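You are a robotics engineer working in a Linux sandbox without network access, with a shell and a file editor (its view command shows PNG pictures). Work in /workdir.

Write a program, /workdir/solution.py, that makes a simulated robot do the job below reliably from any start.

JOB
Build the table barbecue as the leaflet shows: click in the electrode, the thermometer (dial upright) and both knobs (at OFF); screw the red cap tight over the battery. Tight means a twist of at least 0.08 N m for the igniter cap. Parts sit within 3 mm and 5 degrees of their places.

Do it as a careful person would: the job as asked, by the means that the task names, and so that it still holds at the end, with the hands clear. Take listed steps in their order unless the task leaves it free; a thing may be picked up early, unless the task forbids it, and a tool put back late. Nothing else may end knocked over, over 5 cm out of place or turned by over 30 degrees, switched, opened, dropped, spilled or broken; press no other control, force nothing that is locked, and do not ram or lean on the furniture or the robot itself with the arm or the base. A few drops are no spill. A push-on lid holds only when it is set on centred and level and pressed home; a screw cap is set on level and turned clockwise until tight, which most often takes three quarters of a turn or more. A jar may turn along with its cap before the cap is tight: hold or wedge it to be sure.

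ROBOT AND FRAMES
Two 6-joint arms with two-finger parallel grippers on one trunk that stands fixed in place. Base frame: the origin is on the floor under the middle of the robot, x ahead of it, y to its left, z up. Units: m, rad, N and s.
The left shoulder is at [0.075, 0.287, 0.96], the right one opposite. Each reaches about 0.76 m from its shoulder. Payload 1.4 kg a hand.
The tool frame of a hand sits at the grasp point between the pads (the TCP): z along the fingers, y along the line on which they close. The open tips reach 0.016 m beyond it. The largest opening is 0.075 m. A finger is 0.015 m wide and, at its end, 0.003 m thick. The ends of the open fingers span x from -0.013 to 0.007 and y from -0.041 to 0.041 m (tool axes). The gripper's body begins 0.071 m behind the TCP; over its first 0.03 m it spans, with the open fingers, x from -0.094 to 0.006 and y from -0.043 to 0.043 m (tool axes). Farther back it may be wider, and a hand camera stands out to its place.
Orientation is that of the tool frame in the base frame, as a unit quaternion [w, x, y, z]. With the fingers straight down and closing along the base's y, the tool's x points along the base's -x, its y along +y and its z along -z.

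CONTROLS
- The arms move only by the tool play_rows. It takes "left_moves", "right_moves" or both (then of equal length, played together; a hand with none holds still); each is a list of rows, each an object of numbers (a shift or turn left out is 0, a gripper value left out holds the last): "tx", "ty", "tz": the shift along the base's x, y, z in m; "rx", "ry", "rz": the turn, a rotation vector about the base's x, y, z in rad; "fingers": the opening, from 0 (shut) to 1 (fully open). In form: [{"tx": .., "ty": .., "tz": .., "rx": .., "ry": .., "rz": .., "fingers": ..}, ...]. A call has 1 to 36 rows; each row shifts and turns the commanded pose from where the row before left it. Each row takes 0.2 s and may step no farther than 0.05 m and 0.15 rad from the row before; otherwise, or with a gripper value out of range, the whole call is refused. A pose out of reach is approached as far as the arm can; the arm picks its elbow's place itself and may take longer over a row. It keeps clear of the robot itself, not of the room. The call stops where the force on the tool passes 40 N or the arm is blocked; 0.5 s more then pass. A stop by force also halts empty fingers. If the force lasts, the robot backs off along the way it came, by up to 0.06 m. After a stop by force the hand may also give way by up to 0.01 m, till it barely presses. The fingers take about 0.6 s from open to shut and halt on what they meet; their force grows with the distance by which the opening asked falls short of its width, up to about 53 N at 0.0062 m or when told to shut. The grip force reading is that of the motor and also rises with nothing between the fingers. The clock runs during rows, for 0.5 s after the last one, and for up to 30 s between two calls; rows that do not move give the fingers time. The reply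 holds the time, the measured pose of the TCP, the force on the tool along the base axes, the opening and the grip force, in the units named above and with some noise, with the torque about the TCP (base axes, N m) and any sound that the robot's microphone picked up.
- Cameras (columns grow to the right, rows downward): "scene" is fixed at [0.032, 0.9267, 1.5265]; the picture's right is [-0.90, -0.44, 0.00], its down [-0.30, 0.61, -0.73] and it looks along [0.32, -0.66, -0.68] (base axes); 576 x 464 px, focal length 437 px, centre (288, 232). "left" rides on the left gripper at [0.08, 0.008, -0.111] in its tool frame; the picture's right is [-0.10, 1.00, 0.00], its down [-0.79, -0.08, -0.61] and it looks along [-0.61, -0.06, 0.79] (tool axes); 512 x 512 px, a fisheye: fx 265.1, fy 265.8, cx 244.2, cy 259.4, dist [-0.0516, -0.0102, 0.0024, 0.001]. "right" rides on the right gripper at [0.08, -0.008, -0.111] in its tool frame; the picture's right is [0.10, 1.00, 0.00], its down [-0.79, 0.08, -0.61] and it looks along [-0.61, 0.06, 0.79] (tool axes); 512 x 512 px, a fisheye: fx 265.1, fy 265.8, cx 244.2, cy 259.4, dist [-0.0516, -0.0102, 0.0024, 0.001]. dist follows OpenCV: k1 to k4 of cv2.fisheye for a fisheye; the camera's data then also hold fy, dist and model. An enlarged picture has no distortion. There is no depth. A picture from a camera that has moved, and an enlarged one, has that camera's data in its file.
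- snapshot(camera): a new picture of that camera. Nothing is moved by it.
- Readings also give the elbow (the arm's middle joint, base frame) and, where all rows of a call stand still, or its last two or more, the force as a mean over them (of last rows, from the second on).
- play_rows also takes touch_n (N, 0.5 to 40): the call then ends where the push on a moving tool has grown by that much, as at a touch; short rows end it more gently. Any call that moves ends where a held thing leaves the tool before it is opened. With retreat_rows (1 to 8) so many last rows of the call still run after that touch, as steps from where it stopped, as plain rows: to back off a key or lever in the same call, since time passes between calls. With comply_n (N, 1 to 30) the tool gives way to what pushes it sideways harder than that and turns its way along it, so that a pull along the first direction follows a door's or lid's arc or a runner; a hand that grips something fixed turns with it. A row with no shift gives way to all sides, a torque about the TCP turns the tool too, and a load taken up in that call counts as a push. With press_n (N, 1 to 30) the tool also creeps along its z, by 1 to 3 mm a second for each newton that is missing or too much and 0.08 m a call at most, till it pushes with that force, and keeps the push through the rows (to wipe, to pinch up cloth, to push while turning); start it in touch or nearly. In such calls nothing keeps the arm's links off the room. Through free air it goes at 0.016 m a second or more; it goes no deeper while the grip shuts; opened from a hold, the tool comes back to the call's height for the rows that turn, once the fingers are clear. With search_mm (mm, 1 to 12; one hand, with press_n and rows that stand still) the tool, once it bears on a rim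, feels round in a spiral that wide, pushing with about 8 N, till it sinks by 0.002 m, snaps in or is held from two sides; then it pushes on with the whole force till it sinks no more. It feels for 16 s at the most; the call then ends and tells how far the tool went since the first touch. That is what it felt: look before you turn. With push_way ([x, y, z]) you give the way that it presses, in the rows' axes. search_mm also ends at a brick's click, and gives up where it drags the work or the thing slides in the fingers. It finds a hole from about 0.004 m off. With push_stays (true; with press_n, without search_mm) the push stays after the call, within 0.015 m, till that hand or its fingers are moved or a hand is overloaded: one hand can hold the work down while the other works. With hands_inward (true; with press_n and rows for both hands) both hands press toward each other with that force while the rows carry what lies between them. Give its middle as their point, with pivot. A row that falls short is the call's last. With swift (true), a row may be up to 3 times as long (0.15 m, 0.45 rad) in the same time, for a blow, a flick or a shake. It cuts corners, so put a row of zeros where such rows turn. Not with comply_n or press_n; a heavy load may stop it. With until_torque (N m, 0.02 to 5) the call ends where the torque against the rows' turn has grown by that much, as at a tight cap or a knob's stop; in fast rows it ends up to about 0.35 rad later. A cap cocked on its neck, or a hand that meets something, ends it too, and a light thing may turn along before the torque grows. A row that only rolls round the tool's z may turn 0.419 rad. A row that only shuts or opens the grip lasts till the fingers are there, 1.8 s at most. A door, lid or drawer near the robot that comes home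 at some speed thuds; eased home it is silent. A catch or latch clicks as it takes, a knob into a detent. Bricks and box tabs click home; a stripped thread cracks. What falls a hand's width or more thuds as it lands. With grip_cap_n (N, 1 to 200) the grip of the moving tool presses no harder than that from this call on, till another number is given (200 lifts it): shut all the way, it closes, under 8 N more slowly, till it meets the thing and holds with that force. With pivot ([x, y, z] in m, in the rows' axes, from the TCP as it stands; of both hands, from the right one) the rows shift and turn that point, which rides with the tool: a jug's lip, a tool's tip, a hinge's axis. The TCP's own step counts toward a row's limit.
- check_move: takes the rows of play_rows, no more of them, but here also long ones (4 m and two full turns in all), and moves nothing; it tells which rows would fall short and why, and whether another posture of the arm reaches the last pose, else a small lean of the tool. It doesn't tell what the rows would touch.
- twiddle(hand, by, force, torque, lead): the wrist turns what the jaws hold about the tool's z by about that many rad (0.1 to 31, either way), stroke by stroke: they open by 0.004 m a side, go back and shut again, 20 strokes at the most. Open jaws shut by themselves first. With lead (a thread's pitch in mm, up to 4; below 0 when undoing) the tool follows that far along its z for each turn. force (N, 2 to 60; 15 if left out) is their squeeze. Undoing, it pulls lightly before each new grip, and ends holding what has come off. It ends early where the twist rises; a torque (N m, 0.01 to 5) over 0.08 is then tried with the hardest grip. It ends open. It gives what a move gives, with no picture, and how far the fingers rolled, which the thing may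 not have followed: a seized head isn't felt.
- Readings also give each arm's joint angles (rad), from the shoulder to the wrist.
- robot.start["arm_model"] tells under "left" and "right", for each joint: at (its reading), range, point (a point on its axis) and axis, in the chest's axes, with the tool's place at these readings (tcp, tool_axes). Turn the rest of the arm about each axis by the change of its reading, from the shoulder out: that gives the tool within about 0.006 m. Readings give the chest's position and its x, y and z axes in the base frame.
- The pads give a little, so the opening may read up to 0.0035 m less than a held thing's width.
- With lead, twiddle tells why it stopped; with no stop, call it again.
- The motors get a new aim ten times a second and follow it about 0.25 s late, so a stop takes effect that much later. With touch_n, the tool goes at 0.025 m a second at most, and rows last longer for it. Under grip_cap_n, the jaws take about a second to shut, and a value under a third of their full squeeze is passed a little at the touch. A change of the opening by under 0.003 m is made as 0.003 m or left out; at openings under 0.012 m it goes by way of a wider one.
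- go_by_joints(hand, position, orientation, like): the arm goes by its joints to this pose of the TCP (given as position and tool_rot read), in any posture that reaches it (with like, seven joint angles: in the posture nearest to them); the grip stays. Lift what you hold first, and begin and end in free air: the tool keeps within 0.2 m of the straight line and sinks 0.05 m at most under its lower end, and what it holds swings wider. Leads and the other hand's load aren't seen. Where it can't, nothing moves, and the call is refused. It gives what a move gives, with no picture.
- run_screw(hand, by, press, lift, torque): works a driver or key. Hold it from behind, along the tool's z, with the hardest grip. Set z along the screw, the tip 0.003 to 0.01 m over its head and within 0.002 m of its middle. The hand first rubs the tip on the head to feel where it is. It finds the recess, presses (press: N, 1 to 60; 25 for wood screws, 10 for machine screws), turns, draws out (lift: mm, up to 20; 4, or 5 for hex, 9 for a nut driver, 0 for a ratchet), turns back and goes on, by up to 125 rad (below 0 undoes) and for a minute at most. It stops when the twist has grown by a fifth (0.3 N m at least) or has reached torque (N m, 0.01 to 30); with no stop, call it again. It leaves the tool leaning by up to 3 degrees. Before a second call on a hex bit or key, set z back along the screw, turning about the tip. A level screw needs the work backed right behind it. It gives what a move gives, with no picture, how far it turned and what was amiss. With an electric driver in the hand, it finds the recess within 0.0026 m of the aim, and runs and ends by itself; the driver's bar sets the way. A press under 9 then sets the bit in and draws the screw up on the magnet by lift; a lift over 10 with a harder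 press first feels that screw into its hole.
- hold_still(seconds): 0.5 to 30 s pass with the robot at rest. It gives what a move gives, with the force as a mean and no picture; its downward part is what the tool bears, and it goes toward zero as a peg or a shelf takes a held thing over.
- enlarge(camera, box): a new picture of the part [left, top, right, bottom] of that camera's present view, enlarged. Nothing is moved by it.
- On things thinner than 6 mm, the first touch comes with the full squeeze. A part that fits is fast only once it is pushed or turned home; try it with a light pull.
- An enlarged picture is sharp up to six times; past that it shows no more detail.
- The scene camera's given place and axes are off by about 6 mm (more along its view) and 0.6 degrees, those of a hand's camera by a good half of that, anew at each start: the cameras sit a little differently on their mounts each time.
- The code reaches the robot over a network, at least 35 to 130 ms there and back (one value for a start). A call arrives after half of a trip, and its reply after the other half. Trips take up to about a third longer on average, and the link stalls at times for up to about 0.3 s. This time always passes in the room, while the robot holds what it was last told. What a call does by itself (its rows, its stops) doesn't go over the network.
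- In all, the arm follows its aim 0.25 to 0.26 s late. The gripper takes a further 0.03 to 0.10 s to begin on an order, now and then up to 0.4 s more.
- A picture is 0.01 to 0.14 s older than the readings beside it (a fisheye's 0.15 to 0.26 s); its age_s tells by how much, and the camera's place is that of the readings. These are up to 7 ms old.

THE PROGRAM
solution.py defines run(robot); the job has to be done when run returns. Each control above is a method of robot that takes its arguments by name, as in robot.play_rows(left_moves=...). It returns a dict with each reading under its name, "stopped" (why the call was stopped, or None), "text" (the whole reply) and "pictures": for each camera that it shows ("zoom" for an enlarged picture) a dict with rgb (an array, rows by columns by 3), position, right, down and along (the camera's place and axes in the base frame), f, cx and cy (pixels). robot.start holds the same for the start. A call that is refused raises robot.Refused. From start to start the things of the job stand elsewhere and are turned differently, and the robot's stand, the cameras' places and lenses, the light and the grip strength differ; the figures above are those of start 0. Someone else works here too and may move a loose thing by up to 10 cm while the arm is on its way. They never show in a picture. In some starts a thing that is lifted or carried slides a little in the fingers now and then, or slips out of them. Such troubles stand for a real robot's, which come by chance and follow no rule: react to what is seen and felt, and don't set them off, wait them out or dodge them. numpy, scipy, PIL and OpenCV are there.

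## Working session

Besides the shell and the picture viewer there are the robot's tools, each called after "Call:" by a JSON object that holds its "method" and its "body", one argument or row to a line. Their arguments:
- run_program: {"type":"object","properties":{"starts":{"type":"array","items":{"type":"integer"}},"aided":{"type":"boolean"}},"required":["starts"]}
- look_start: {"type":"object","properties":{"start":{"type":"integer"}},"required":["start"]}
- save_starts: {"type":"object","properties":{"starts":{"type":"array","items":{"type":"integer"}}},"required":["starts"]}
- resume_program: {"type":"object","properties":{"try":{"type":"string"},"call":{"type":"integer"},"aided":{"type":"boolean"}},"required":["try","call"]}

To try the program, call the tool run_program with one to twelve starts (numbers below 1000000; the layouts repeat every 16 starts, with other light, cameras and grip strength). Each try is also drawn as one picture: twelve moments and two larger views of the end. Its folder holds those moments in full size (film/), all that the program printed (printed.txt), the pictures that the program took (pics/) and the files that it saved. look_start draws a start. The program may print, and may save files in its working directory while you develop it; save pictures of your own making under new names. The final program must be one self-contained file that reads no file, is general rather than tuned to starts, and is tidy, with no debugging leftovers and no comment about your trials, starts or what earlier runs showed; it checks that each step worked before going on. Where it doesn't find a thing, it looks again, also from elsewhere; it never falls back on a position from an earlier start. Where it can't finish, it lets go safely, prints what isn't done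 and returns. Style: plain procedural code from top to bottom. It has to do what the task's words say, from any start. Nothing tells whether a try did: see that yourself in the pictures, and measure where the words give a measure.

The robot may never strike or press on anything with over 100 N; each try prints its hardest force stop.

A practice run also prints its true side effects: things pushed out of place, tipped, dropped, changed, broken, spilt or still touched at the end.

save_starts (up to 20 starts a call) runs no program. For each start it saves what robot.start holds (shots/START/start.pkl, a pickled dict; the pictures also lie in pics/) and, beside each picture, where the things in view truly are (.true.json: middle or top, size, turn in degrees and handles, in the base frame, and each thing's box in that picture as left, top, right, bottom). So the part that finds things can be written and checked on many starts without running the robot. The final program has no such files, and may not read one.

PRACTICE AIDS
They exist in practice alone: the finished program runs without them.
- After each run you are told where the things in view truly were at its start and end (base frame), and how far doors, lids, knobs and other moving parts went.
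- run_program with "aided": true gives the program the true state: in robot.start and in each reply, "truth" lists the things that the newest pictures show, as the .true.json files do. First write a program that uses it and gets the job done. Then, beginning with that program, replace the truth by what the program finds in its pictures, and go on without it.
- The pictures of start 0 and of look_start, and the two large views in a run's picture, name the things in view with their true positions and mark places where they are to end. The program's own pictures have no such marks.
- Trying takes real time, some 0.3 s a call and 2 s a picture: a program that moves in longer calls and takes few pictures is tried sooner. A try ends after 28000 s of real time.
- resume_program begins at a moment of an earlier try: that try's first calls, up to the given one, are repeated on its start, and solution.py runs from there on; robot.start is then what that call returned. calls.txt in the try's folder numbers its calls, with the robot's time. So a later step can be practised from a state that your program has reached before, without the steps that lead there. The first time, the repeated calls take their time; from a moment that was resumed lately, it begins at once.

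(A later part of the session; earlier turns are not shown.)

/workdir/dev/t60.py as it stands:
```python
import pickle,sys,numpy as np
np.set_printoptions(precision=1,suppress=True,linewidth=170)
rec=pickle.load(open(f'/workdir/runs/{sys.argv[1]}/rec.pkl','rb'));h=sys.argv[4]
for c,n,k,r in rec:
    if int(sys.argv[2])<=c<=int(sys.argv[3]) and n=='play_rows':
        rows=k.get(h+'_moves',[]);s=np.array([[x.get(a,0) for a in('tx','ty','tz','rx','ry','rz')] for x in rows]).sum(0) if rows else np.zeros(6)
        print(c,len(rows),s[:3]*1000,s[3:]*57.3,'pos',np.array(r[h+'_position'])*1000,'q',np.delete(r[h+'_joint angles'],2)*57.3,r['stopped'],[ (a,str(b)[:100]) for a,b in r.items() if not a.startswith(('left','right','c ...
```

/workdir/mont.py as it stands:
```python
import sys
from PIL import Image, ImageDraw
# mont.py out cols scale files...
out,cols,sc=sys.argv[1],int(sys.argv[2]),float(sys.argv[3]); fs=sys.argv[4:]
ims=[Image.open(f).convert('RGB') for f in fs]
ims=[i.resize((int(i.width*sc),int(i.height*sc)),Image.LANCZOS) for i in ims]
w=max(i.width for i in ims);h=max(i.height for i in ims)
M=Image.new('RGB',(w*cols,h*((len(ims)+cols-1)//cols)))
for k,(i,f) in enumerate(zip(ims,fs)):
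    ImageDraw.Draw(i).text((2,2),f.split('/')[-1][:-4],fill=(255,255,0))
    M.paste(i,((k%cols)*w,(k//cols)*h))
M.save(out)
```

Call:
{"method": "run_program", "body": {
  "starts": [50,51],
  "aided": true
}}

```text
start 50: the program ran to its end; ended at 1912 s after 1270 calls; force stops 0; side effects: none; picture: runs/045_start50/film.png
truly, at the start (base frame, m): barbecue firebox middle [0.506, 0.25, 0.799], turned -89.0 degrees; foil grease cup middle [0.368, 0.037, 0.751], turned -109.0 degrees; burner tube middle [0.564, -0.103, 0.751], turned -78.0 degrees; burner tube middle [0.664, -0.204, 0.751], turned 100.0 degrees; flame tent middle [0.588, 0.062, 0.751], turned -97.0 degrees; flame tent middle [0.562, -0.021, 0.751], turned -90.0 degrees; flame tent middle [0.749, -0.113, 0.751], turned -100.0 degrees; half grate middle [0.401, 0.635, 0.747], turned -86.0 degrees; half grate middle [0.405, 0.482, 0.747], turned -90.0 degrees; igniter battery middle [0.309, -0.209, 0.765], turned -51.0 degrees; barbecue hood middle [0.595, 0.563, 0.793], turned -90.0 degrees; spark electrode middle [0.472, 0.079, 0.746], turned 39.0 degrees; burner knob middle [0.36, -0.089, 0.752], turned 151.0 degrees; burner knob middle [0.367, -0.208, 0.752], turned -19.0 degrees; igniter cap middle [0.326, -0.154, 0.752], turned -179.0 degrees; hood thermometer middle [0.433, -0.032, 0.758], turned -31.0 degrees
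truly, at the end (base frame, m): barbecue firebox middle [0.506, 0.25, 0.799], turned -89.0 degrees; barbecue hood middle [0.538, 0.251, 0.901], turned -89.0 degrees; burner knob middle [0.413, 0.328, 0.847], turned -88.0 degrees; burner knob middle [0.416, 0.168, 0.847], turned -87.0 degrees; igniter cap middle [0.415, 0.248, 0.847], turned 46.0 degrees; hood thermometer middle [0.433, -0.032, 0.758], turned -31.0 degrees; parts block middle [0.453, -0.148, 0.754], turned -91.0 degrees
burner: it slipped out
knob: it is not where it was
thermometer: there is no way to hold it
thermometer: there is no way to hold it
thermometer: there is no way to hold it
thermometer: there is no way to hold it
thermometer: there is no way to hold it
thermometer: there is no way to hold it
thermometer: there is no way to hold it
thermometer: there is no way to hold it
Not done: thermometer

start 51: the program ran to its end; ended at 2099 s after 1397 calls; force stops 3, the hardest at 59 N; side effects: tg lid is still touched; picture: runs/045_start51/film.png
truly, at the start (base frame, m): barbecue firebox middle [0.529, 0.202, 0.799], turned -89.0 degrees; foil grease cup middle [0.343, 0.078, 0.751], turned 11.0 degrees; burner tube middle [0.441, -0.034, 0.751], turned -2.0 degrees; burner tube middle [0.67, -0.231, 0.751], turned 73.0 degrees; flame tent middle [0.606, 0.017, 0.751], turned -88.0 degrees; flame tent middle [0.607, -0.058, 0.751], turned -85.0 degrees; flame tent middle [0.616, -0.144, 0.751], turned -82.0 degrees; half grate middle [0.431, 0.599, 0.747], turned -174.0 degrees; half grate middle [0.387, 0.426, 0.747], turned -90.0 degrees; igniter battery middle [0.375, -0.003, 0.765], turned -64.0 degrees; barbecue hood middle [0.665, 0.551, 0.793],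 turned -178.0 degrees; spark electrode middle [0.498, 0.028, 0.746], turned -156.0 degrees; burner knob middle [0.363, -0.128, 0.752], turned -72.0 degrees; burner knob middle [0.376, -0.227, 0.752], turned 101.0 degrees; igniter cap middle [0.546, -0.21, 0.752], turned 86.0 degrees; hood thermometer middle [0.428, -0.147, 0.763], turned 93.0 degrees
truly, at the end (base frame, m): barbecue firebox middle [0.582, 0.071, 0.799], turned -89.0 degrees; flame tent middle [0.611, 0.152, 0.823], turned -89.0 degrees; flame tent middle [0.614, -0.008, 0.823], turned 91.0 degrees; flame tent middle [0.612, 0.072, 0.823], turned 91.0 degrees; half grate middle [0.611, 0.135, 0.844], turned 91.0 degrees; half grate middle [0.612, 0.011, 0.844], turned -89.0 degrees; barbecue hood middle [0.191, 0.525, 0.973], turned -139.0 degrees; igniter cap middle [0.49, 0.07, 0.847], turned 1.0 degrees; hood thermometer middle [0.428, -0.147, 0.763], turned 93.0 degrees; parts block middle [0.464, -0.18, 0.754], turned -79.0 degrees
electrode: it is not where it was
tent: it slipped out
hood: it has shifted in the fingers
hood: the arm fell short
hood: it has shifted in the fingers
hood: the arm fell short
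hood: the arm fell short
hood: the arm fell short
hood: the arm fell short
hood: the arm fell short
hood: the arm met something on its way
hood: the arm met something on its way
hood: the arm met something on its way
hood: it has shifted in the fingers
left hand: the arm fell short
left hand: the arm fell short
Not done: hood, thermometer
```

```bash
cd /workdir; cat lg; cat dev/ov.sh; dev/ov.sh 045 | cut -c1-200 | head -150
```

```text
#!/bin/bash
# lg RUN [from] [to] : condensed log
f=$(ls -d /workdir/runs/$1*|head -1)/log.txt
awk -v a=${2:-0} -v b=${3:-99999} '($1+0>=a && $1+0<=b) || $1 !~ /^[0-9]+$/' $f | sed 's/  */ /g; s/\[ /[/g; s/ \]/]/g' | cut -c1-${W:-150}
#!/bin/bash
# overview of runs
for d in /workdir/runs/$1*; do b=$(basename $d); echo "== $b"; W=${W:-260} /workdir/lg $b | grep -E 'FOUND|PRINT|LOSE|Error|PUSH|SAVE put|SAVE notf' | sed 's/SAVE put/+/; s/ real [0-9]*//' | awk '/ \+ /{printf "%s(%s) ", $4, $1; next} {print ""; print}' | grep -v '^$'; done
== 045_start50
 98 213 FOUND firebox 2/0; hood 2/0; grate 1 1/0; tent 1 1/0; tent 2 2/0; tent 3 2/0; rack nan/nan; burner 1 2/0; burner 2 3/0; cup 5/1; thermometer 2/1; knob 1 3/1; battery 5/0; electrode 2/0; knob 2
electrode(217) cup(256) 
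 272 479 LOSE burner 1
 272 479 PRINT burner: it slipped out
burner(369) burner(452) tent(504) tent(609) tent(691) grate(796) grate(846) knob(891) 
 896 1372 LOSE knob 2
 896 1372 PRINT knob: it is not where it was
knob(959) battery(1035) cap(1197) hood(1246) 
1246 1869 PRINT thermometer: there is no way to hold it
1250 1877 PRINT thermometer: there is no way to hold it
1253 1881 PRINT thermometer: there is no way to hold it
1256 1886 PRINT thermometer: there is no way to hold it
1259 1892 PRINT thermometer: there is no way to hold it
1262 1899 PRINT thermometer: there is no way to hold it
1263 1901 PRINT thermometer: there is no way to hold it
1264 1902 PRINT thermometer: there is no way to hold it
1270 1912 PRINT Not done: thermometer
== 045_start51
 47 98 FOUND firebox 4/0; hood 3/1; grate 1 5/0; tent 1 3/0; tent 2 3/1; tent 3 2/0; rack nan/nan; burner 1 3/1; burner 2 2/0; cup 2/0; thermometer 6/9; knob 1 5/1; cap 4/0; battery 2/0; electrode 2/1
 81 156 LOSE electrode
 81 156 PRINT electrode: it is not where it was
electrode(199) cup(246) burner(328) burner(408) tent(498) tent(577) 
 577 856 PUSH_ASIDE tent 3
 609 912 LOSE tent 3
 609 912 PRINT tent: it slipped out
tent(704) grate(756) grate(857) knob(928) knob(983) battery(1052) cap(1279) 
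1350 1995 PRINT hood: it has shifted in the fingers
1352 2000 PRINT hood: the arm fell short
1356 2009 PRINT hood: it has shifted in the fingers
1359 2017 PRINT hood: the arm fell short
1365 2026 PRINT hood: the arm fell short
1367 2034 PRINT hood: the arm fell short
1370 2043 PRINT hood: the arm fell short
1373 2048 PRINT hood: the arm fell short
1375 2055 PRINT hood: the arm met something on its way
1378 2061 PRINT hood: the arm met something on its way
1381 2066 PRINT hood: the arm met something on its way
1385 2075 PRINT hood: it has shifted in the fingers
1391 2087 PRINT left hand: the arm fell short
1394 2095 PRINT left hand: the arm fell short
1397 2099 PRINT Not done: hood, thermometer
```

View /workdir/runs/045_start51/film.png

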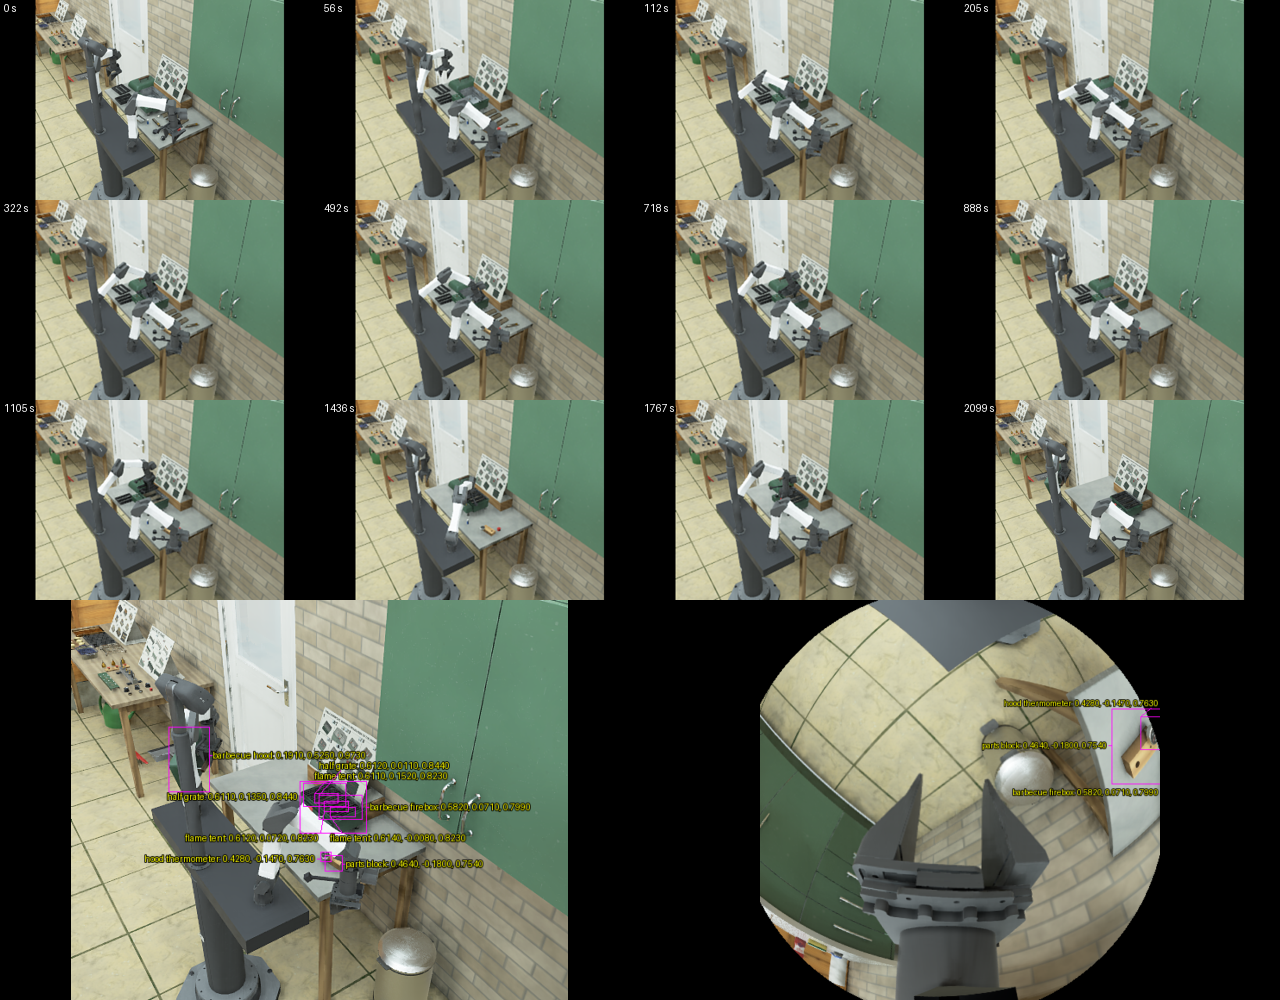

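```bash
cd /workdir; W=170 ./lg 045_start51 1279 1366 | grep -v ' > ' | head -90
```

```text
1279 1902 see firebox 1279 W True 0.60 474 -0.2 0.0 -0.2 |0.0 0.0 -0.1
1279 1902 see cap 1279 W True 0.83 113 -0.5 0.1 0.4 |-1.6 0.1 0.1
1279 1902 SEAT cap believed -0.1 -0.4 0.1 |-0.1 -1.5 0.0 true [0.4 0.5 -0.] tilt 0 yaw 90
1279 1902 friction [0.7 3.2 1.2 5.9 4.4 3.5] [0.7 4.6 0.2 4.4 4.2 4.8]
1279 1902 SAVE put cap real 1323
1279 1902 TAKE hood left cost 4.4
1279 1902 TRAVEL left [663. 542. 870.] tilt 55
1283 1910 see hood 1283 W True 0.53 128 0.1 1.3 -0.1 |0.3 0.0 0.1
1284 1910 see hood 1284 W True 0.52 128 0.3 0.0 -0.1 |0.1 0.0 0.0
1284 1910 home_in 0 calls [-2.3 0.4 0.2] -> [-2.3 0.4 0.2] rot [-0.7 -0.1 -0.3]
1286 1912 see hood 1286 W False 0.43 125 0.0 0.0 0.0 |0.0 0.0 0.0
1288 1914 see hood 1288 W True 0.50 128 -0.2 1.9 -0.1 |0.2 0.0 0.2
1289 1914 see hood 1289 W True 0.50 128 0.2 0.0 -0.1 |0.0 0.0 0.0
1289 1914 home_in 0 calls [1.2 -1.4 -2.] -> [1.2 -1.4 -2.] rot [-0.1 0.1 -0.3]
1291 1917 see hood 1291 W True 0.46 123 0.1 1.2 0.1 |0.2 -0.0 0.0
1292 1918 home_in 1 calls [0.5 -1. 4.7] -> [0.3 0.1 0.9] rot [-0. -0. -0.]
1295 1922 lower 3 calls [0.3 0.1 12.9] -> [-1.6 0.7 -1.5] rot [-0. 0.9 0.3]
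1299 1927 see hood 1299 W False 0.43 125 0.0 0.0 -0.0 |-0.0 -0.0 -0.0
1299 1927 held -1.8 0.2 -0.1 |-0.0 -0.7 0.1
1299 1927 friction [0.5 3.2 2.4 5.9 4.4 3.5] [0.7 4.6 0.2 4.4 4.2 4.8]
1299 1927 SAVE took hood real 1343
1299 1927 SET_DOWN hood table [440. 505. -0.]
1299 1927 TRAVEL left [442. 493. 868.] tilt 54
1301 1931 see firebox 1301 W True 0.59 169 -0.9 2.2 -2.9 |0.6 0.1 -0.2
1301 1931 see hood 1301 W False 0.44 128 0.0 -0.0 0.0 |0.0 0.0 0.0
1302 1933 home_in 1 calls [-2.6 -5.7 1.5] -> [-0.1 2.2 1.4] rot [-0.3 0.5 0.4]
1309 1942 lower 6 calls [-0.2 0.1 15.4] -> [4.4 3.5 12.5] rot [0.2 -0.3 0.1]
1309 1942 LET_GO hood
1313 1946 see hood 1313 W True 0.53 135 2.2 1.2 -0.3 |0.2 0.2 0.4
1314 1946 see hood 1314 W True 0.51 133 -0.0 -0.0 -0.2 |0.1 0.1 -0.1
1314 1946 friction [0.6 3.3 0.7 5.9 4.4 3.5] [0.7 4.6 0.2 4.4 4.2 4.8]
1314 1946 SAVE down hood real 1359
1314 1946 TAKE hood left cost 1.1
1314 1946 TRAVEL left [446. 499. 872.] tilt 42
1318 1952 see firebox 1318 W True 0.62 363 -0.7 2.6 -3.9 |0.5 0.0 -0.1
1318 1952 see hood 1318 W True 0.54 163 -2.6 -1.5 0.0 |0.0 0.2 -0.1
1319 1952 see hood 1319 W True 0.55 163 -0.3 -0.0 0.2 |0.1 0.1 -0.1
1321 1956 home_in 2 calls [-0.5 0.9 3.6] -> [-1. 1.4 1.7] rot [0.6 0.1 -0.4]
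1323 1958 see hood 1323 W True 0.47 150 3.8 -9.5 -0.3 |0.2 0.3 -0.8
1325 1960 home_in 2 calls [2.2 9.2 -5.4] -> [0.2 0.6 -0.4] rot [0.5 -1.2 -0.1]
1328 1964 lower 3 calls [0.2 0.6 11.6] -> [-1.2 -1.4 0.4] rot [-0.4 -0. -0.2]
1332 1968 see hood 1332 W True 0.47 146 -0.0 -0.5 -0.3 |0.3 -0.0 0.3
1332 1968 held 0.8 -0.2 0.2 |-0.3 -0.3 -0.1
1332 1968 friction [0.8 3.9 1.1 5.9 4.4 3.5] [0.7 4.6 0.2 4.4 4.2 4.8]
1332 1968 SAVE took hood real 1376
1332 1968 FEED_IN hood roll 0
1332 1968 TRAVEL left [570. 203. 973.] tilt 43
1337 1981 see hood 1337 W True 0.48 146 -0.3 -0.6 -0.1 |-0.4 0.1 -0.3
1337 1981 SEAT hood believed -8.9 -15.3 14.9 |-2.8 2.9 -0.1 true [-5.7 -14.4 3.] tilt 4 yaw -1
1338 1981 see hood 1338 W True 0.48 146 -0.2 -0.3 -0.0 |-0.2 0.1 -0.1
1338 1981 SEAT hood believed -8.6 -15.4 14.9 |-2.9 2.7 -0.2 true [-5.7 -14.4 3.] tilt 4 yaw -1
1341 1986 home_in 3 calls [-15.6 8.2 -8.1] -> [-6.6 6.1 -3.3] rot [1.2 1.4 0.4]
1342 1986 see hood 1342 W True 0.50 146 -0.1 0.0 -0.0 |0.0 0.1 -0.0
1342 1986 SEAT hood believed -6.3 -6.6 19.6 |-1.4 1.3 0.4 true [-4.6 -8.4 10.] tilt 3 yaw 0
1345 1990 home_in 3 calls [-6.7 6.1 -3.4] -> [-1.6 6. -1.2] rot [1.4 0.4 0.7]
1346 1990 see hood 1346 W True 0.48 147 -4.1 0.8 0.7 |0.2 2.2 -0.9
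1346 1990 SEAT hood believed -6.9 -5.5 22.5 |-2.6 1.6 -0.2 true [-5.6 -5.4 10.] tilt 4 yaw 0
1349 1995 home_in 3 calls [-5.7 6.7 -0.5] -> [23.3 -24.2 22.1] rot [-6.2 -6.1 0.5]
1350 1995 see firebox 1350 W False 0.09 100 0.0 0.0 0.0 |-0.0 -0.0 0.0
1350 1995 see hood 1350 W False 0.14 126 -0.0 0.0 -0.0 |0.0 -0.0 0.0
1350 1995 TROUBLE feed_in it has shifted in the fingers
1350 1995 PRINT hood: it has shifted in the fingers
1350 1995 RECOVER hood
1350 1995 BACK_OFF left
1351 1998 FEED_IN hood roll 0
1351 1998 TRAVEL left [570. 202. 973.] tilt 45
1352 2000 TROUBLE travel the arm fell short
1352 2000 TROUBLE feed_in the arm fell short
1352 2000 PRINT hood: the arm fell short
1352 2000 RECOVER hood
1352 2000 BACK_OFF left
1353 2002 SET_DOWN hood table [390. 505. 0.]
1353 2002 TRAVEL left [399. 502. 872.] tilt 45
1356 2009 see hood 1356 W False 0.14 136 0.0 0.0 0.0 |0.0 0.0 -0.0
1356 2009 TROUBLE set_down it has shifted in the fingers
1356 2009 TROUBLE recover it has shifted in the fingers
1356 2009 PRINT hood: it has shifted in the fingers
1356 2009 FEED_IN hood roll 0
1356 2009 TRAVEL left [570. 202. 973.] tilt 45
1359 2017 TROUBLE travel the arm fell short
1359 2017 TROUBLE feed_in the arm fell short
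1359 2017 PRINT hood: the arm fell short
1359 2017 RECOVER hood
1359 2017 BACK_OFF left
1364 2024 FEED_IN hood roll 0
1364 2024 TRAVEL left [570. 202. 973.] tilt 45
1365 2026 TROUBLE travel the arm fell short
1365 2026 TROUBLE feed_in the arm fell short
1365 2026 PRINT hood: the arm fell short
1365 2026 RECOVER hood
```

```bash
cd /workdir; W=190 ./lg 045_start51 1299 1352 | grep ' > '; python dev/t60.py 045_start51 1333 1360 left | cut -c1-210; python mont.py v/a.png 3 0.6 runs/045_start51/ov/{1299,1323,1337,1346,1350,1356}.png
```

```text
1302 1933 > [2.5 5.5 -1.4] did [2.5 7.9 -0.1] at [-0.1 2.2 1.4] F [-2.2 -1.1 -3.5] 
1304 1936 > [0.1 -0.1 -2.] did [3.1 0.9 -1.1] at [2.9 0.9 14.4] F [-1.4 -0.5 -3.8] 
1305 1937 > [-1.7 -0.6 -2.] did [-1.3 -0.5 -1.7] at [1.6 0.5 12.7] F [-0.2 -0.2 -3.5] 
1306 1938 > [-0.9 -0.3 -2.] did [-2. -0.9 -3.2] at [-0.4 -0.4 9.5] F [-0.2 -0.5 -3.3] 
1307 1939 > [0.2 0.2 -2.] did [1.6 0.9 -0.6] at [1.2 0.5 8.9] F [-2.7 -2.3 -1.8] 
1308 1941 > [-0. -0. -2.] did [3.1 1.8 0.7] at [4.2 2.4 9.6] F [-2.1 -1.4 -4.2] 
1309 1942 > [0. 0. 2.1] did [0.1 1.1 2.9] at [4.4 3.5 12.5] F [1.9 1.3 -6.5] 
1320 1954 > [0.5 -0.8 -3.4] w [0. 1.3 0.] did [-0.1 -0.8 -1.4] at [-0.7 0.1 2.2] F [-4.9 -0.5 7.] 
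1321 1956 > [0.5 -0.1 -1.8] w [-2.2 0. 0.] did [-0.3 1.3 -0.6] at [-1. 1.4 1.7] F [-2.3 2. 6.5] 
1324 1959 > [-2.1 -8.8 5.1] did [-2. -5.5 2.4] at [0.2 3.8 -2.9] F [2.7 2.9 -0.4] 
1325 1960 > [-0.2 -3.6 2.8] did [0.1 -3.2 2.5] at [0.2 0.6 -0.4] F [3.1 2.7 -0.1] 
1326 1961 > [-0.1 -0.4 -4.] did [1.3 -1.5 -3.7] at [1.6 -0.9 7.9] F [-2. -1.9 0.4] 
1327 1963 > [-0.9 0.5 -4.] did [-0.8 0.3 -2.8] at [0.7 -0.5 5.1] F [-0.2 -0.5 0.9] 
1328 1964 > [-0.4 0.3 -4.] did [-2. -0.9 -4.7] at [-1.2 -1.4 0.4] F [-1.2 -1.6 0.6] 
1339 1984 > [14.8 -7.8 7.7] w [-2.5 -1.5 0.9] did [7.6 -3.1 3.6] at [-8. 5.1 -4.4] F [-3.3 3.1 -6.5] 
1340 1985 > [7.6 -4.9 4.2] w [-1.7 -1.2 0.] did [0.3 -2.2 0.4] at [-7.7 2.9 -4.1] F [-1.2 2.3 -4.3] 
1341 1986 > [7.4 -2.8 3.9] w [-1.6 0. -0.] did [1.2 3.2 0.8] at [-6.6 6.1 -3.3] F [-6. 5.8 -2.3] 
1343 1988 > [6.4 -5.8 3.2] w [-1.6 -0.9 0.] did [2.3 0.3 0.8] at [-4.4 6.4 -2.5] F [-4.5 5.7 -0.1] 
1344 1989 > [4.2 -6.1 2.4] w [0. -0.9 0.7] did [3.6 4.9 -0.9] at [-0.8 11.3 -3.4] F [-12.1 9.7 -0.7] 
1345 1990 > [0.7 -10.7 3.2] w [-1.2 -1.4 0.8] did [-0.9 -5.4 2.2] at [-1.6 6. -1.2] F [-3.7 6.9 -0.1] 
1347 1992 > [5.4 -6.4 0.5] w [-4. 0. 0.6] did [7.9 -2.5 2.3] at [2.2 4.2 1.8] F [-4.9 8.7 1.9] 
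1348 1993 > [-2.1 -4. -1.7] did [36.6 -27.9 23.5] at [38.8 -23.7 25.3] F [-0.5 4.5 -1.2] 
1349 1995 > [-36.9 22.5 -24.1] w [7.1 0. -2.1] did [-15.5 -0.5 -3.3] at [23.3 -24.2 22.1] F [2.5 1.5 -1.] 
1333 7 [-12.  -51.6  30. ] [12.3 17.3 11.6] pos [445.6 428.2 913.2] q [-29.2  38.1  72.6  66.8  64.8   7.1] None []
1334 17 [ 46.9 112.9   8.4] [24.9 -6.9 33.2] pos [486.9 530.9 917.4] q [-31.6  34.4  75.4  46.1  89.2  33.8] None []
1335 10 [ 38.9 -93.7 108. ] [ -6.5 -23.5  28.3] pos [ 520.6  437.7 1017. ] q [-18.1  14.9  88.2  39.7 100.3  76.7] None []
1336 14 [  43.4 -245.8  -69.7] [-4.8 -1.  -4.1] pos [560.6 205.8 955. ] q [ 14.   24.1  89.1  36.2 114.6 102.4] None []
1339 4 [10.7 -4.9 16.7] [-3.4 -3.5 -0.1] pos [566.4 204.6 960.3] q [ 13.9  24.1  88.8  35.1 114.2 103.2] None []
1340 3 [ 4.1 -2.4  3.1] [-1.3 -1.2 -0.4] pos [566.5 204.5 960.3] q [ 13.7  24.1  88.7  35.1 113.5 103.2] None []
1341 3 [ 4.2 -4.9  4.1] [-0.4 -1.5 -0.4] pos [567.  203.1 960.7] q [ 13.9  24.2  88.6  35.  113.8 103.1] None []
1343 3 [ 3.9 -4.2  3.5] [-1.1 -1.3 -0.5] pos [568.3 203.2 960.9] q [ 13.9  24.1  88.9  34.3 113.9 102.6] None []
1344 3 [ 4.5 -4.3 -3. ] [-1.1  0.1  0. ] pos [572.2 203.7 960.5] q [ 13.9  25.   87.7  34.5 114.4 102.4] None []
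1345 3 [-2.8 -7.1  9.1] [-2.  -1.5 -0.5] pos [569.8 201.  963.2] q [ 14.2  24.2  88.7  34.  114.3 103.3] None []
1347 3 [ 0.9 -4.7  0.9] [-1.  -2.4 -0. ] pos [572.6 198.3 965.1] q [ 14.6  23.   91.6  29.5 114.7 103.7] None []
1348 3 [-1.9 -4.1 -1.7] [ 0.1  0.2 -0.5] pos [595.3 181.9 988. ] q [ 15.3  22.9  91.7  21.9 113.3 107.3] None []
1349 6 [-29.6  20.5 -24.2] [ 4.   8.8 -0.6] pos [584.  188.9 984.2] q [ 14.1  21.4  93.   24.4 110.8 108.1] None []
1351 4 [ 1.2 -0.3 22.3] [-0.1 -0.3 -0. ] pos [572.8 186.8 991.1] q [ 14.1  21.2  89.   32.4 109.5 106.5] None []
1352 5 [  7.3  17.4 -28.5] [ 5.8 -0.4  2.1] pos [590.6 190.  983.7] q [ 13.9  22.7  91.5  24.2 111.3 106.4] None []
1353 4 [-8.4  2.1 21.4] [0.4 1.7 0. ] pos [579.3 193.1 991.1] q [ 14.1  21.9  88.6  31.2 112.1 106.2] None []
1354 17 [-165.3  305.   -12. ] [ 1.9 -1.6 -2.2] pos [395.6 502.  964.1] q [-41.6  -1.  120.4  21.4  77.8  58.4] None []
1355 8 [  -1.1   -1.  -112.4] [-0.5  0.5  0. ] pos [409.9 496.  878.9] q [-42.3  10.4 134.5  -7.3  71.4  63. ] None []
1357 6 [ -5.7  -5.2 113. ] [-1.3  1.5 -0. ] pos [393.5 496.6 967.7] q [-41.5  -1.4 119.5  23.9  77.2  58.4] None []
1358 16 [ 163.7 -292.9   -7.8] [3.4 5.6 3.6] pos [536.8 260.5 970.3] q [ 13.6  24.3  84.1  49.1 130.1  96.9] None []
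1359 4 [  8.   -2.2 -21.7] [-0.7 -2.6  0. ] pos [537.5 262.8 954.7] q [ 13.5  23.6  89.4  42.2 130.8  93.6] None []
1360 4 [-9.3  2.2 23.9] [ 0.4  1.7 -0. ] pos [532.9 261.6 963. ] q [ 13.5  23.6  86.7  47.2 129.9  96.7] None []
```

View /workdir/v/a.png

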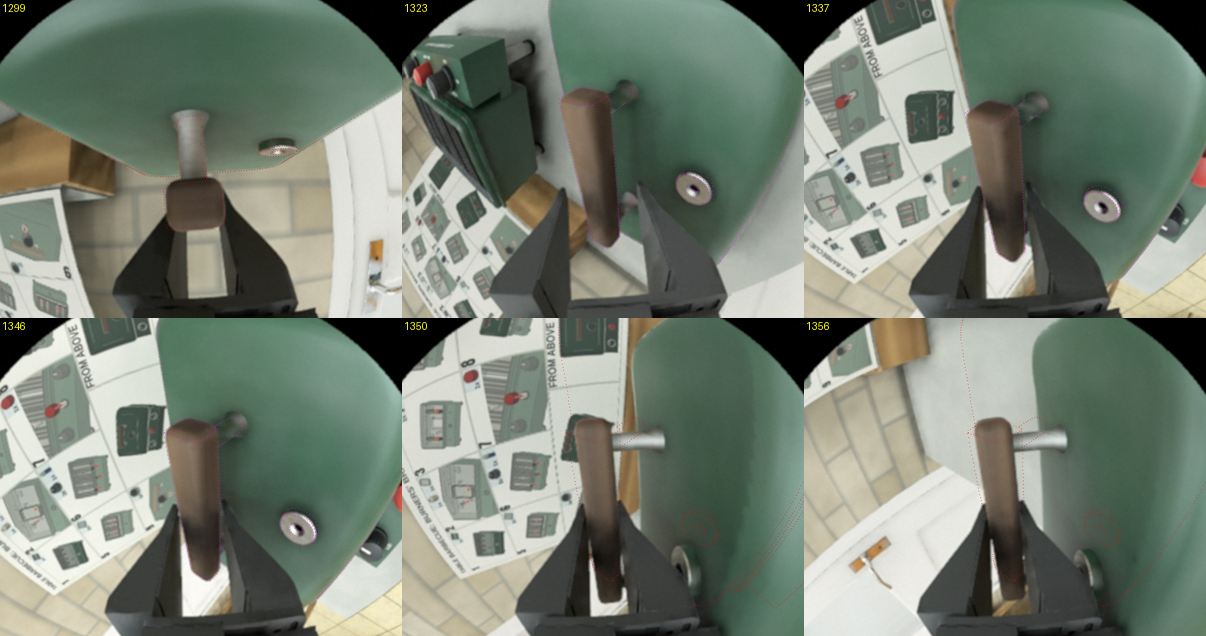

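```bash
cd /workdir; cat dev/t52.py; W=170 ./lg 045_start50 1197 1250 | grep -v ' > ' | head -70
```

```text
# why is there no plan: python dev/t52.py STATE name seatno
import os,sys;os.environ['OPENBLAS_NUM_THREADS']='1';P=os.path.abspath(sys.argv[1]);os.makedirs('/tmp/y',exist_ok=True);os.chdir('/tmp/y')
exec(open('/workdir/dev/rt.py').read());describe_kinds();restore(P)
name=sys.argv[2];seat=rule_of(name)['seats'][int(sys.argv[3])]
f=kind_of(name);b=obstacles(name)
first=hold_costs(f['tools'],f['widths'],alike(f,where(name)),b);last=seat_stop(name,seat,f['tools'],f['widths'],b)['costs']
fr=hold_costs(f['tools'],f['widths'],alike(f,where(name)))
print(name,where(name)[:3,3]*1000,round(yaw_of(where(name))/DEG),'tilt',tilt_of(where(name))/DEG,'table',table_height(),'first',first.min((1,2)),'reach only',fr.min((1,2)),'last',last.min((1,2)))
for n in things():
    if n!=name and norm(where(n)[:2,3]-where(name)[:2,3])<.2: print('    ',n,where(n)[:3,3]*1000,round(yaw_of(where(n))/DEG),'gap',round(1000*float(clearance(carry(where(name),f['shell']['dots'])[None],[(kind_of(n)['shell'],where(n))],.1)[0])))
p=plan_move(name,seat);print({k:v for k,v in p.items() if k not in('tool','pose','point')},plan_push(name)['cost'])
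1197 1808 see firebox 1197 W True 0.67 301 1.2 0.8 0.7 |0.1 -0.2 -0.0
1197 1808 see cap 1197 W True 0.87 81 0.3 1.0 -0.4 |-0.2 0.6 -0.1
1197 1808 SEAT cap believed -1.0 0.2 -0.2 |-0.6 -0.2 -0.1 true [0.4 0.5 -0.] tilt 0 yaw 135
1197 1808 friction [1.1 3. 0.2 3.2 4.5 4.1] [1. 4.2 0.8 4.5 4.2 4.5]
1197 1808 SAVE put cap real 1238
1197 1808 TAKE hood left cost 1.0
1197 1808 TRAVEL left [603. 561. 871.] tilt 40
1202 1820 see hood 1202 W True 0.66 188 -0.5 1.7 -0.1 |0.2 0.1 0.1
1203 1820 see hood 1203 W True 0.64 188 0.1 0.1 -0.2 |0.0 0.0 -0.0
1203 1820 home_in 0 calls [-0.6 1.7 0.3] -> [-0.6 1.7 0.3] rot [0. 0.7 0.1]
1205 1822 see hood 1205 W True 0.58 199 0.7 0.6 0.6 |0.1 -0.1 0.0
1208 1826 home_in 3 calls [-0.6 -0.7 -3.3] -> [0.1 -0.1 0.4] rot [0.2 -0.2 0.]
1212 1831 lower 4 calls [0.1 -0.1 12.4] -> [-0.7 1. -0.2] rot [-0.3 0.2 0.1]
1216 1836 see hood 1216 W True 0.58 170 0.3 0.6 -0.2 |0.2 0.1 -0.2
1216 1836 held -0.4 -0.1 -0.4 |-0.1 -0.3 0.2
1216 1836 friction [0.9 4.2 0.3 3.2 4.5 4.1] [1. 4.2 0.8 4.5 4.2 4.5]
1216 1836 SAVE took hood real 1254
1216 1836 FEED_IN hood roll 0
1216 1836 TRAVEL left [546. 250. 972.] tilt 40
1220 1843 see hood 1220 W True 0.57 189 6.0 0.5 -2.0 |0.2 -2.8 0.0
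1220 1843 SEAT hood believed -6.5 0.2 17.3 |1.7 1.8 -0.3 true [-5.5 -2.4 10.] tilt 0 yaw 0
1221 1843 see hood 1221 W True 0.60 190 0.1 0.2 -0.1 |0.0 -0.0 -0.0
1221 1843 SEAT hood believed -6.6 0.3 17.2 |1.7 1.9 -0.3 true [-5.5 -2.4 10.] tilt 0 yaw 0
1223 1846 home_in 2 calls [0.2 6.6 -5.8] -> [1.6 -0.4 2.5] rot [0.4 -0.6 0.]
1224 1846 see hood 1224 W True 0.63 187 0.0 0.1 -0.1 |-0.0 -0.0 -0.0
1224 1846 SEAT hood believed 0.4 1.6 25.4 |0.7 0.4 0.0 true [-0.5 -0.5 24.] tilt 0 yaw 0
1224 1846 home_in 0 calls [1.7 -0.4 2.4] -> [1.7 -0.4 2.4] rot [0.4 -0.6 0.]
1226 1848 see hood 1226 W True 0.61 190 0.1 0.1 0.0 |-0.0 -0.1 0.0
1226 1848 SEAT hood believed -0.5 -1.6 14.9 |-0.1 -0.0 0.2 true [-0.5 -3.5 14.] tilt 0 yaw 0
1229 1852 home_in 3 calls [-1.6 0.5 -0.1] -> [-0.2 -0.1 -1.] rot [-0.3 0.1 0.]
1230 1852 see hood 1230 W True 0.60 190 0.1 0.0 -0.0 |-0.0 -0.1 0.0
1230 1852 SEAT hood believed 0.1 -0.2 14.0 |-0.0 -0.3 0.0 true [-0.5 -1.5 13.] tilt 0 yaw 0
1230 1852 home_in 0 calls [-0.1 -0.1 -1.] -> [-0.1 -0.1 -1.] rot [-0.3 0. 0.]
1240 1864 lower 10 calls [-0.1 -0.1 18.] -> [3.1 -0.3 5.9] rot [-0.4 -0.4 -0.1]
1241 1864 see hood 1241 W True 0.59 190 0.1 0.1 0.0 |0.0 -0.1 0.0
1241 1864 SEAT hood believed 0.3 3.2 1.9 |0.4 -0.4 -0.1 true [-0.4 1.5 2.] tilt 0 yaw 0
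1241 1864 MAKE_FAST hood
1241 1864 LET_GO hood
1244 1869 CHECK_SEATED hood
1245 1869 see hood 1245 W True 0.65 189 3.3 -0.2 2.0 |0.2 -0.7 0.2
1246 1869 see hood 1246 W True 0.65 190 0.1 0.1 -0.3 |-0.0 -0.0 0.0
1246 1869 see hood 1245 W True 0.64 189 0.1 0.1 -0.2 |-0.0 -0.0 -0.0
1246 1869 SEAT hood believed 0.1 1.0 -0.1 |0.4 0.1 0.1 true [-0.4 1.5 -0.] tilt 0 yaw 0
1246 1869 friction [0.8 4.1 0.7 4. 5. 4.1] [1. 4.2 0.8 4.5 4.2 4.5]
1246 1869 SAVE put hood real 1287
1246 1869 PRINT thermometer: there is no way to hold it
1246 1869 RECOVER thermometer
1246 1869 BACK_OFF left
1247 1871 TRAVEL left [477. 248. 983.] tilt 17
1250 1877 see firebox 1250 W True 0.75 241 -0.1 -1.1 0.1 |-0.1 -0.0 -0.1
1250 1877 see stand 1250 W True 0.87 71 -0.2 -0.3 0.2 |0.1 0.0 -0.1
1250 1877 stand now [1.9 -4.] missing 0
1250 1877 PRINT thermometer: there is no way to hold it
1250 1877 RECOVER thermometer
1250 1877 BACK_OFF left
```

```bash
cd /workdir; python dev/t52.py runs/045_start50/st/1246.pkl thermometer 0; W=250 ./lg 045_start50 0 100 | grep -E 'thermo|FOUND|left \[|right \[' | grep -v TRAVEL; cat dev/t54.py; cat dev/t55.py | head -40;  cat dev/t56.py | head -60
```

```text
thermometer [432.7 -31.4 775. ] 124 tilt 179.40514332324534 table 0.7403064283442046 first [1000. 1000.] reach only [1000. 1000.] last [ 0.  20.9]
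     rack [ 455.  -147.7  740.6] 180 gap 41
{'hand': 'left', 'width': np.float64(0.04), 'way': np.int64(15), 'cost': np.float64(1000.09), 'cramped': np.float64(1000.0), 'host': 'hood', 'seated': True} 1000.0
 11 15 cand thermometer 7 W m 0.30 s 0.48 c -0.02 b -0.54 v 0.91 err 528 133
 11 15 cand thermometer 7 W m 0.31 s 0.52 c -0.07 b -0.60 v 0.88 err 510 174
 11 15 cand thermometer 7 W m 0.14 s 0.44 c -0.08 b -0.89 v 0.85 err 474 94
 17 41 cand thermometer 15 W m 0.46 s 0.57 c -0.22 b -0.08 v 1.00 err 85 131
 17 41 cand thermometer 15 W m 0.47 s 0.49 c -0.05 b 0.32 v 1.00 err 123 178
 17 41 cand thermometer 15 W m 0.84 s 0.72 c 0.30 b 0.48 v 1.00 err 5 1
 18 41 marks thermometer 18 facing -0.65 peak 0.03 at -31
 18 41 marks thermometer 18 facing -0.19 peak 0.05 at 125
 18 41 marks thermometer 18 facing -0.02 peak 0.16 at -9
 18 41 marks thermometer 18 facing -0.03 peak 0.03 at -149
 18 41 cand thermometer 18 Z m 0.92 s 0.81 c 0.28 b 0.69 v 1.00 err 1 1
 24 56 see thermometer 24 W True 0.67 77 -0.7 -0.3 -0.9 |0.0 0.2 -0.1
 44 99 see thermometer 44 W True 0.67 88 -0.6 -0.5 -2.0 |0.1 -0.1 -0.2
 49 108 see thermometer 49 W True 0.68 80 -0.3 -0.1 -0.2 |-0.0 0.0 -0.0
 62 133 see thermometer 62 W True 0.67 83 -0.2 -0.0 0.3 |-0.1 0.1 0.1
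 72 156 see thermometer 72 W True 0.74 83 0.8 0.9 -1.0 |0.1 -0.0 -0.1
 74 160 see thermometer 74 W True 0.67 94 -0.0 0.4 -0.2 |0.1 -0.0 0.1
 76 164 see thermometer 76 W True 0.67 88 0.2 -0.3 -0.5 |0.2 -0.0 -0.0
 84 183 see thermometer 84 W True 0.67 81 -0.3 -0.2 0.2 |0.0 0.0 -0.1
 93 205 see thermometer 93 W True 0.67 101 -0.2 0.5 -0.4 |0.0 -0.1 -0.1
 97 213 see thermometer 97 W True 0.71 93 0.1 -0.2 -0.3 |0.0 0.0 -0.1
 98 213 FOUND firebox 2/0; hood 2/0; grate 1 1/0; tent 1 1/0; tent 2 2/0; tent 3 2/0; rack nan/nan; burner 1 2/0; burner 2 3/0; cup 5/1; thermometer 2/1; knob 1 3/1; battery 5/0; electrode 2/0; knob 2 3/0; cap 3/0; grate 2 2/1; stand [1.1 -4.5] MISSI
 98 213 left [-0.9 -0.2 -0.2 0.5 -2.4 0.1 -0. 0.1 0.] 3.7 -1.4 -3.2 |0.2 -0.2 -0.3
 98 213 right [-1.2 0.2 -0.6 -2.3 -2.8 5.6 0.1 -0. 0.] 4.2 -1.8 -7.2 |-0.3 0.8 0.1
# python dev/t54.py cols size RUN:n:name ... : crops with the refitted mesh (every other dot), raw beside it
exec(open('/workdir/dev/core.py').read())
describe_kinds();ims=[];lab=[]
cols,size=int(sys.argv[1]),int(sys.argv[2])
for a in sys.argv[3:]:
    run,n,name=a.split(':');l,C=load_ov(run,int(n));name=name.replace('_',' ')
    cam=l['hand']+' camera'
    if 'dist' in l: take_bearings(l)
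    C=where(cam);k=spread_against(name,cam);e=mesh_error(name,cam)
    r=sight(name,l,where(name),root_of(k@k.T+e@e.T),1)
    pts=carry(r['T'],kind_of(name)['mesh']['points'])
    ims.append(crop_of(l,C,pts,[],size));lab.append(a)
    ims.append(crop_of(l,C,pts,[(kind_of(name)['mesh'],r['T'])],size));lab.append(f"{r['score']:.2f}")
sheet(ims,cols,labels=lab)
# collects close views of a kind: python dev/t55.py kind -> dev/views_kind.pkl
exec(open('/workdir/dev/core.py').read())
import re
describe_kinds();K=sys.argv[1];G=[]
for d in sorted(glob.glob('/workdir/runs/0[2-9]*')):
    if not os.path.exists(d+'/log.txt'): continue
    for m in re.finditer(r'see (%s(?: \d)?) (\d+) ([WZ]) (\w+) ([\d.]+) (\d+)'%K,open(d+'/log.txt').read()):
        name,n,z,ok,sc,cnt=m.groups();n=int(n)
        if not os.path.exists(f'{d}/ov/{n:04d}.pkl') or any(g['id']==(d,n,name) for g in G): continue
        try: l,C=load_ov(os.path.basename(d),n)
        except Exception as e: continue
        if name not in things(): continue
        cam=l['hand']+' camera'
        if norm(middle_of(name)-C[:3,3])>(0.42 if K=='hood' else 0.2): continue
        G.append(dict(id=(d,n,name),zoom=z=='Z',held=bool(holder_of(name)),score=float(sc)))
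print(len(G),sum(g['zoom'] for g in G),sum(g['held'] for g in G))
pickle.dump(G,open(f'/workdir/dev/views_{K}.pkl','wb'))
for g in G: print(os.path.basename(g['id'][0])[1:3]+'_'+g['id'][0].split('start')[1],g['id'][1],'Z' if g['zoom'] else 'W','H' if g['held'] else '',g['score'],end='; ')
exec(open('/workdir/dev/core.py').read())
describe_kinds();K=sys.argv[1]
class O:
    def __init__(s,p): s.__dict__.update(p)
def cup(p):
    g=O(p);a=np.radians([0,30,60,90])
    return solid([loft([outline(g.hx-g.b+g.b*np.sin(t),g.hy-g.b+g.b*np.sin(t),g.b-g.b*np.cos(t),max(g.r-g.b+g.b*np.sin(t),.5)) for t in a]+[outline(g.hx+g.d,g.hy+g.d,g.h,g.r),outline(g.hx+g.d-g.w,g.hy+g.d-g.w,g.h,g.r-g.w)]
      +[outline(g.hx-g.w-4+4*np.sin(t),g.hy-g.w-4+4*np.sin(t),1+4-4*np.cos(t),max(g.r-g.w-4+4*np.sin(t),.5)) for t in np.radians([90,67,45,22,0])],'steel')])
def burner(p):
    g=O(p)
    rings=[lathe([(o,0),(o,g.rt),(i,g.rt),(i,0)],'steel',0,y,True,16) for o,i,y in((g.fo,g.fi,-57),(g.ro,g.ri,57))]
    body=tube([(g.er,g.y0),(g.tr,g.y0+g.c),(g.br,g.b0),(g.br,g.b1),(g.tr,g.b1+.1),(g.tr,g.y1-g.c),(g.er,g.y1)],['brown','brass','brass','brass','brown','brown'],g.tz)
    return solid(rings+[block(0,(g.p0+g.p1)/2,g.px,(g.p1-g.p0)/2,0,g.pt,'brown'),body])
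def tent(p):
    g=O(p);roof=[(0,g.h),(-g.hx,g.s),(-g.hx,0),(-g.ix,0),(-g.ix,g.si),(0,g.hi),(g.ix,g.si),(g.ix,0),(g.hx,0),(g.hx,g.s)]
    points,faces,paint=prism(roof,-g.hy,g.hy,'brown');ends=np.array([(0,1,4,5),(1,2,3,4),(5,6,9,0),(6,7,8,9)]);faces=np.vstack([faces[:10],ends[:,::-1],ends+10])
    return solid([(points,faces,paint[:1]*len(faces))])
def hood(p):
    g=O(p);t=np.radians([0,15,30,45,60,72,82,89.9])
    dome=loft([outline(g.lx,g.ly,0,g.lr),outline(g.lx,g.ly,g.lz,g.lr)]+[outline(g.tx+(g.bx-g.tx)*np.cos(a)**g.e,g.ty+(g.by-g.ty)*np.cos(a)**g.e,g.lz+.01+(g.h-g.lz)*np.sin(a)**g.f,g.r0+g.r1*a) for a in t],'green')
    grommet=lathe([(g.gr,g.h),(g.gr,g.gz),(g.gr2,g.gt),(g.gi,g.gt),(g.gh,g.gb),(g.gh-.01,g.gb)],['green','steel','steel','steel','black'],0,g.gy)
    handle=turned(prism([q[:2] for q in outline(g.hw,g.hh,0,g.hr,g.hy,g.hz)],-g.hl,g.hl,'wood'),rot_z(np.pi/2))
    return solid([dome,grommet,handle]+[lathe([(g.pr,g.h),(g.pr,g.hz-g.hh)],'steel',s*g.px,g.hy,sides=12) for s in(-1,1)])
P=dict(hood=dict(lx=135.5,ly=90.5,lr=14,lz=3,tx=100.4,ty=54.4,bx=134,by=89,e=.8,f=.9,h=63.4,r0=12,r1=10,gr=12.2,gz=67.7,gr2=11.4,gt=68.8,gi=5,gh=2.8,gb=66.5,gy=-38,hw=9.8,hh=7.6,hr=2,hy=12.4,hz=97.8,hl=60.3,pr=5,px=48),cup=dict(hx=28,hy=49.7,b=4.5,r=7.5,h=22.3,d=0,w=0.8),tent=dict(h=22,hx=25,s=9.6,ix=22.5,si=7,hi=18.5,hy=74),
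 burner=dict(rt=2.5,fo=9.6,fi=4.8,ro=9.3,ri=3.3,er=6,y0=-47,y1=48,c=1.8,tr=7.5,br=8.7,b0=-44,b1=-27.2,tz=14.2,p0=-48.5,p1=48.5,px=9.9,pt=4.2))[K]
build=globals()[K];G=[]
V=pickle.load(open(f'/workdir/dev/views_{K}.pkl','rb'))
for v in [v for v in V if v['zoom']]+[v for v in V if not v['zoom']][::1 if K=='hood' else 4]:
    d,n,name=v['id'];l,C=load_ov(os.path.basename(d),n);cam=l['hand']+' camera'
    if 'dist' in l: take_bearings(l)
    C=where(cam);k=spread_against(name,cam);e=mesh_error(name,cam);S=root_of(k@k.T+e@e.T)
    others=in_the_way(name);r=fit(l,C,build(P),where(name),S,others)
    if r['score']>.35: G.append(dict(views=[(l,C)],T=r['T'],others=[o for o in others if norm(o[1][:3,3]-C[:3,3])<.3],id=v['id'],S=S,T0=where(name),s0=fit(l,C,kind_of(name)['mesh'],where(name),S,others)['score']))
print(len(G))
p=refine(build,P,G,fixed=dict(hood=('e','f','hr'),cup=('hx','w','d'),burner=(),tent=('hx',))[K],iters=6,scan=1.2,pose_sd=(.002,.015),sp=5)
s=[(g['s0'],fit(g['views'][0][0],g['views'][0][1],build(p),g['T0'],g['S'],g['others'])['score']) for g in G]
print(np.mean(s,0),np.min(s,0));print(np.round(s,2).T)
```

```bash
cd /workdir; python dev/t55.py hood | cut -c1-900; time python dev/t56.py hood 2>&1 | tail -12 | cut -c1-900; python dev/t54.py 4 380 045_start51:1299:hood 045_start51:1337:hood 045_start50:1216:hood 045_start50:1245:hood
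```

```text
194 10 37
21_6 6 W  0.63; 21_6 10 W  0.63; 24_6 6 W  0.63; 24_6 10 W  0.63; 26_12 5 W  0.55; 26_12 9 W  0.58; 26_6 6 W  0.58; 26_6 10 W  0.64; 27_12 5 W  0.57; 27_12 9 W  0.57; 27_12 193 W  0.52; 27_12 194 Z  0.56; 27_12 196 Z  0.53; 27_12 201 Z  0.45; 27_12 205 Z H 0.44; 27_12 209 W H 0.46; 27_12 211 W H 0.47; 27_12 214 W H 0.46; 27_12 218 W H 0.45; 27_12 223 W H 0.48; 27_12 227 W  0.53; 27_12 228 Z  0.53; 27_12 252 W  0.43; 27_12 253 Z  0.29; 27_12 255 W  0.43; 27_12 256 Z  0.38; 27_12 260 W  0.42; 27_12 261 Z  0.38; 27_12 268 W  0.4; 27_12 269 Z  0.3; 27_12 276 W  0.39; 27_12 277 Z  0.4; 27_12 279 W  0.4; 27_6 6 W  0.6; 27_6 10 W  0.62; 28_12 5 W  0.67; 28_12 9 W  0.69; 28_6 6 W  0.72; 28_6 10 W  0.72; 30_12 5 W  0.65; 30_12 9 W  0.7; 30_6 6 W  0.7; 30_6 10 W  0.73; 37_17 46 W  0.67; 39_21 31 W  0.63; 39_21 68 W  0.61; 39_21 93 W  0.68; 39_21 98 W  0.62; 39_22 34 W  0.68; 39_30 29 W  0.71; 39_3
    if 'dist' in l: take_bearings(l)
                    ~~~~~~~~~~~~~^^^
  File "/workdir/src/h_sight.py", line 128, in take_bearings
    if observe("firebox", lens, tries=16, least=0.5):
       ~~~~~~~^^^^^^^^^^^^^^^^^^^^^^^^^^^^^^^^^^^^^^
  File "/workdir/src/h_sight.py", line 90, in observe
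    for wander, gain, count in wanderings(name, boldness) if result["score"] < 0.66 or tries > 9 else ():
                               ~~~~~~~~~~^^^^^^^^^^^^^^^^
  File "/workdir/src/h_sight.py", line 70, in wanderings
    return [(wander, 0.06 if NODES[name]["seat"] is None else 0.1, 0)]
                             ~~~~~~~~~~~^^^^^^^^
KeyError: 'seat'
real	0m1.669s
user	0m1.609s
sys	0m0.064s
```

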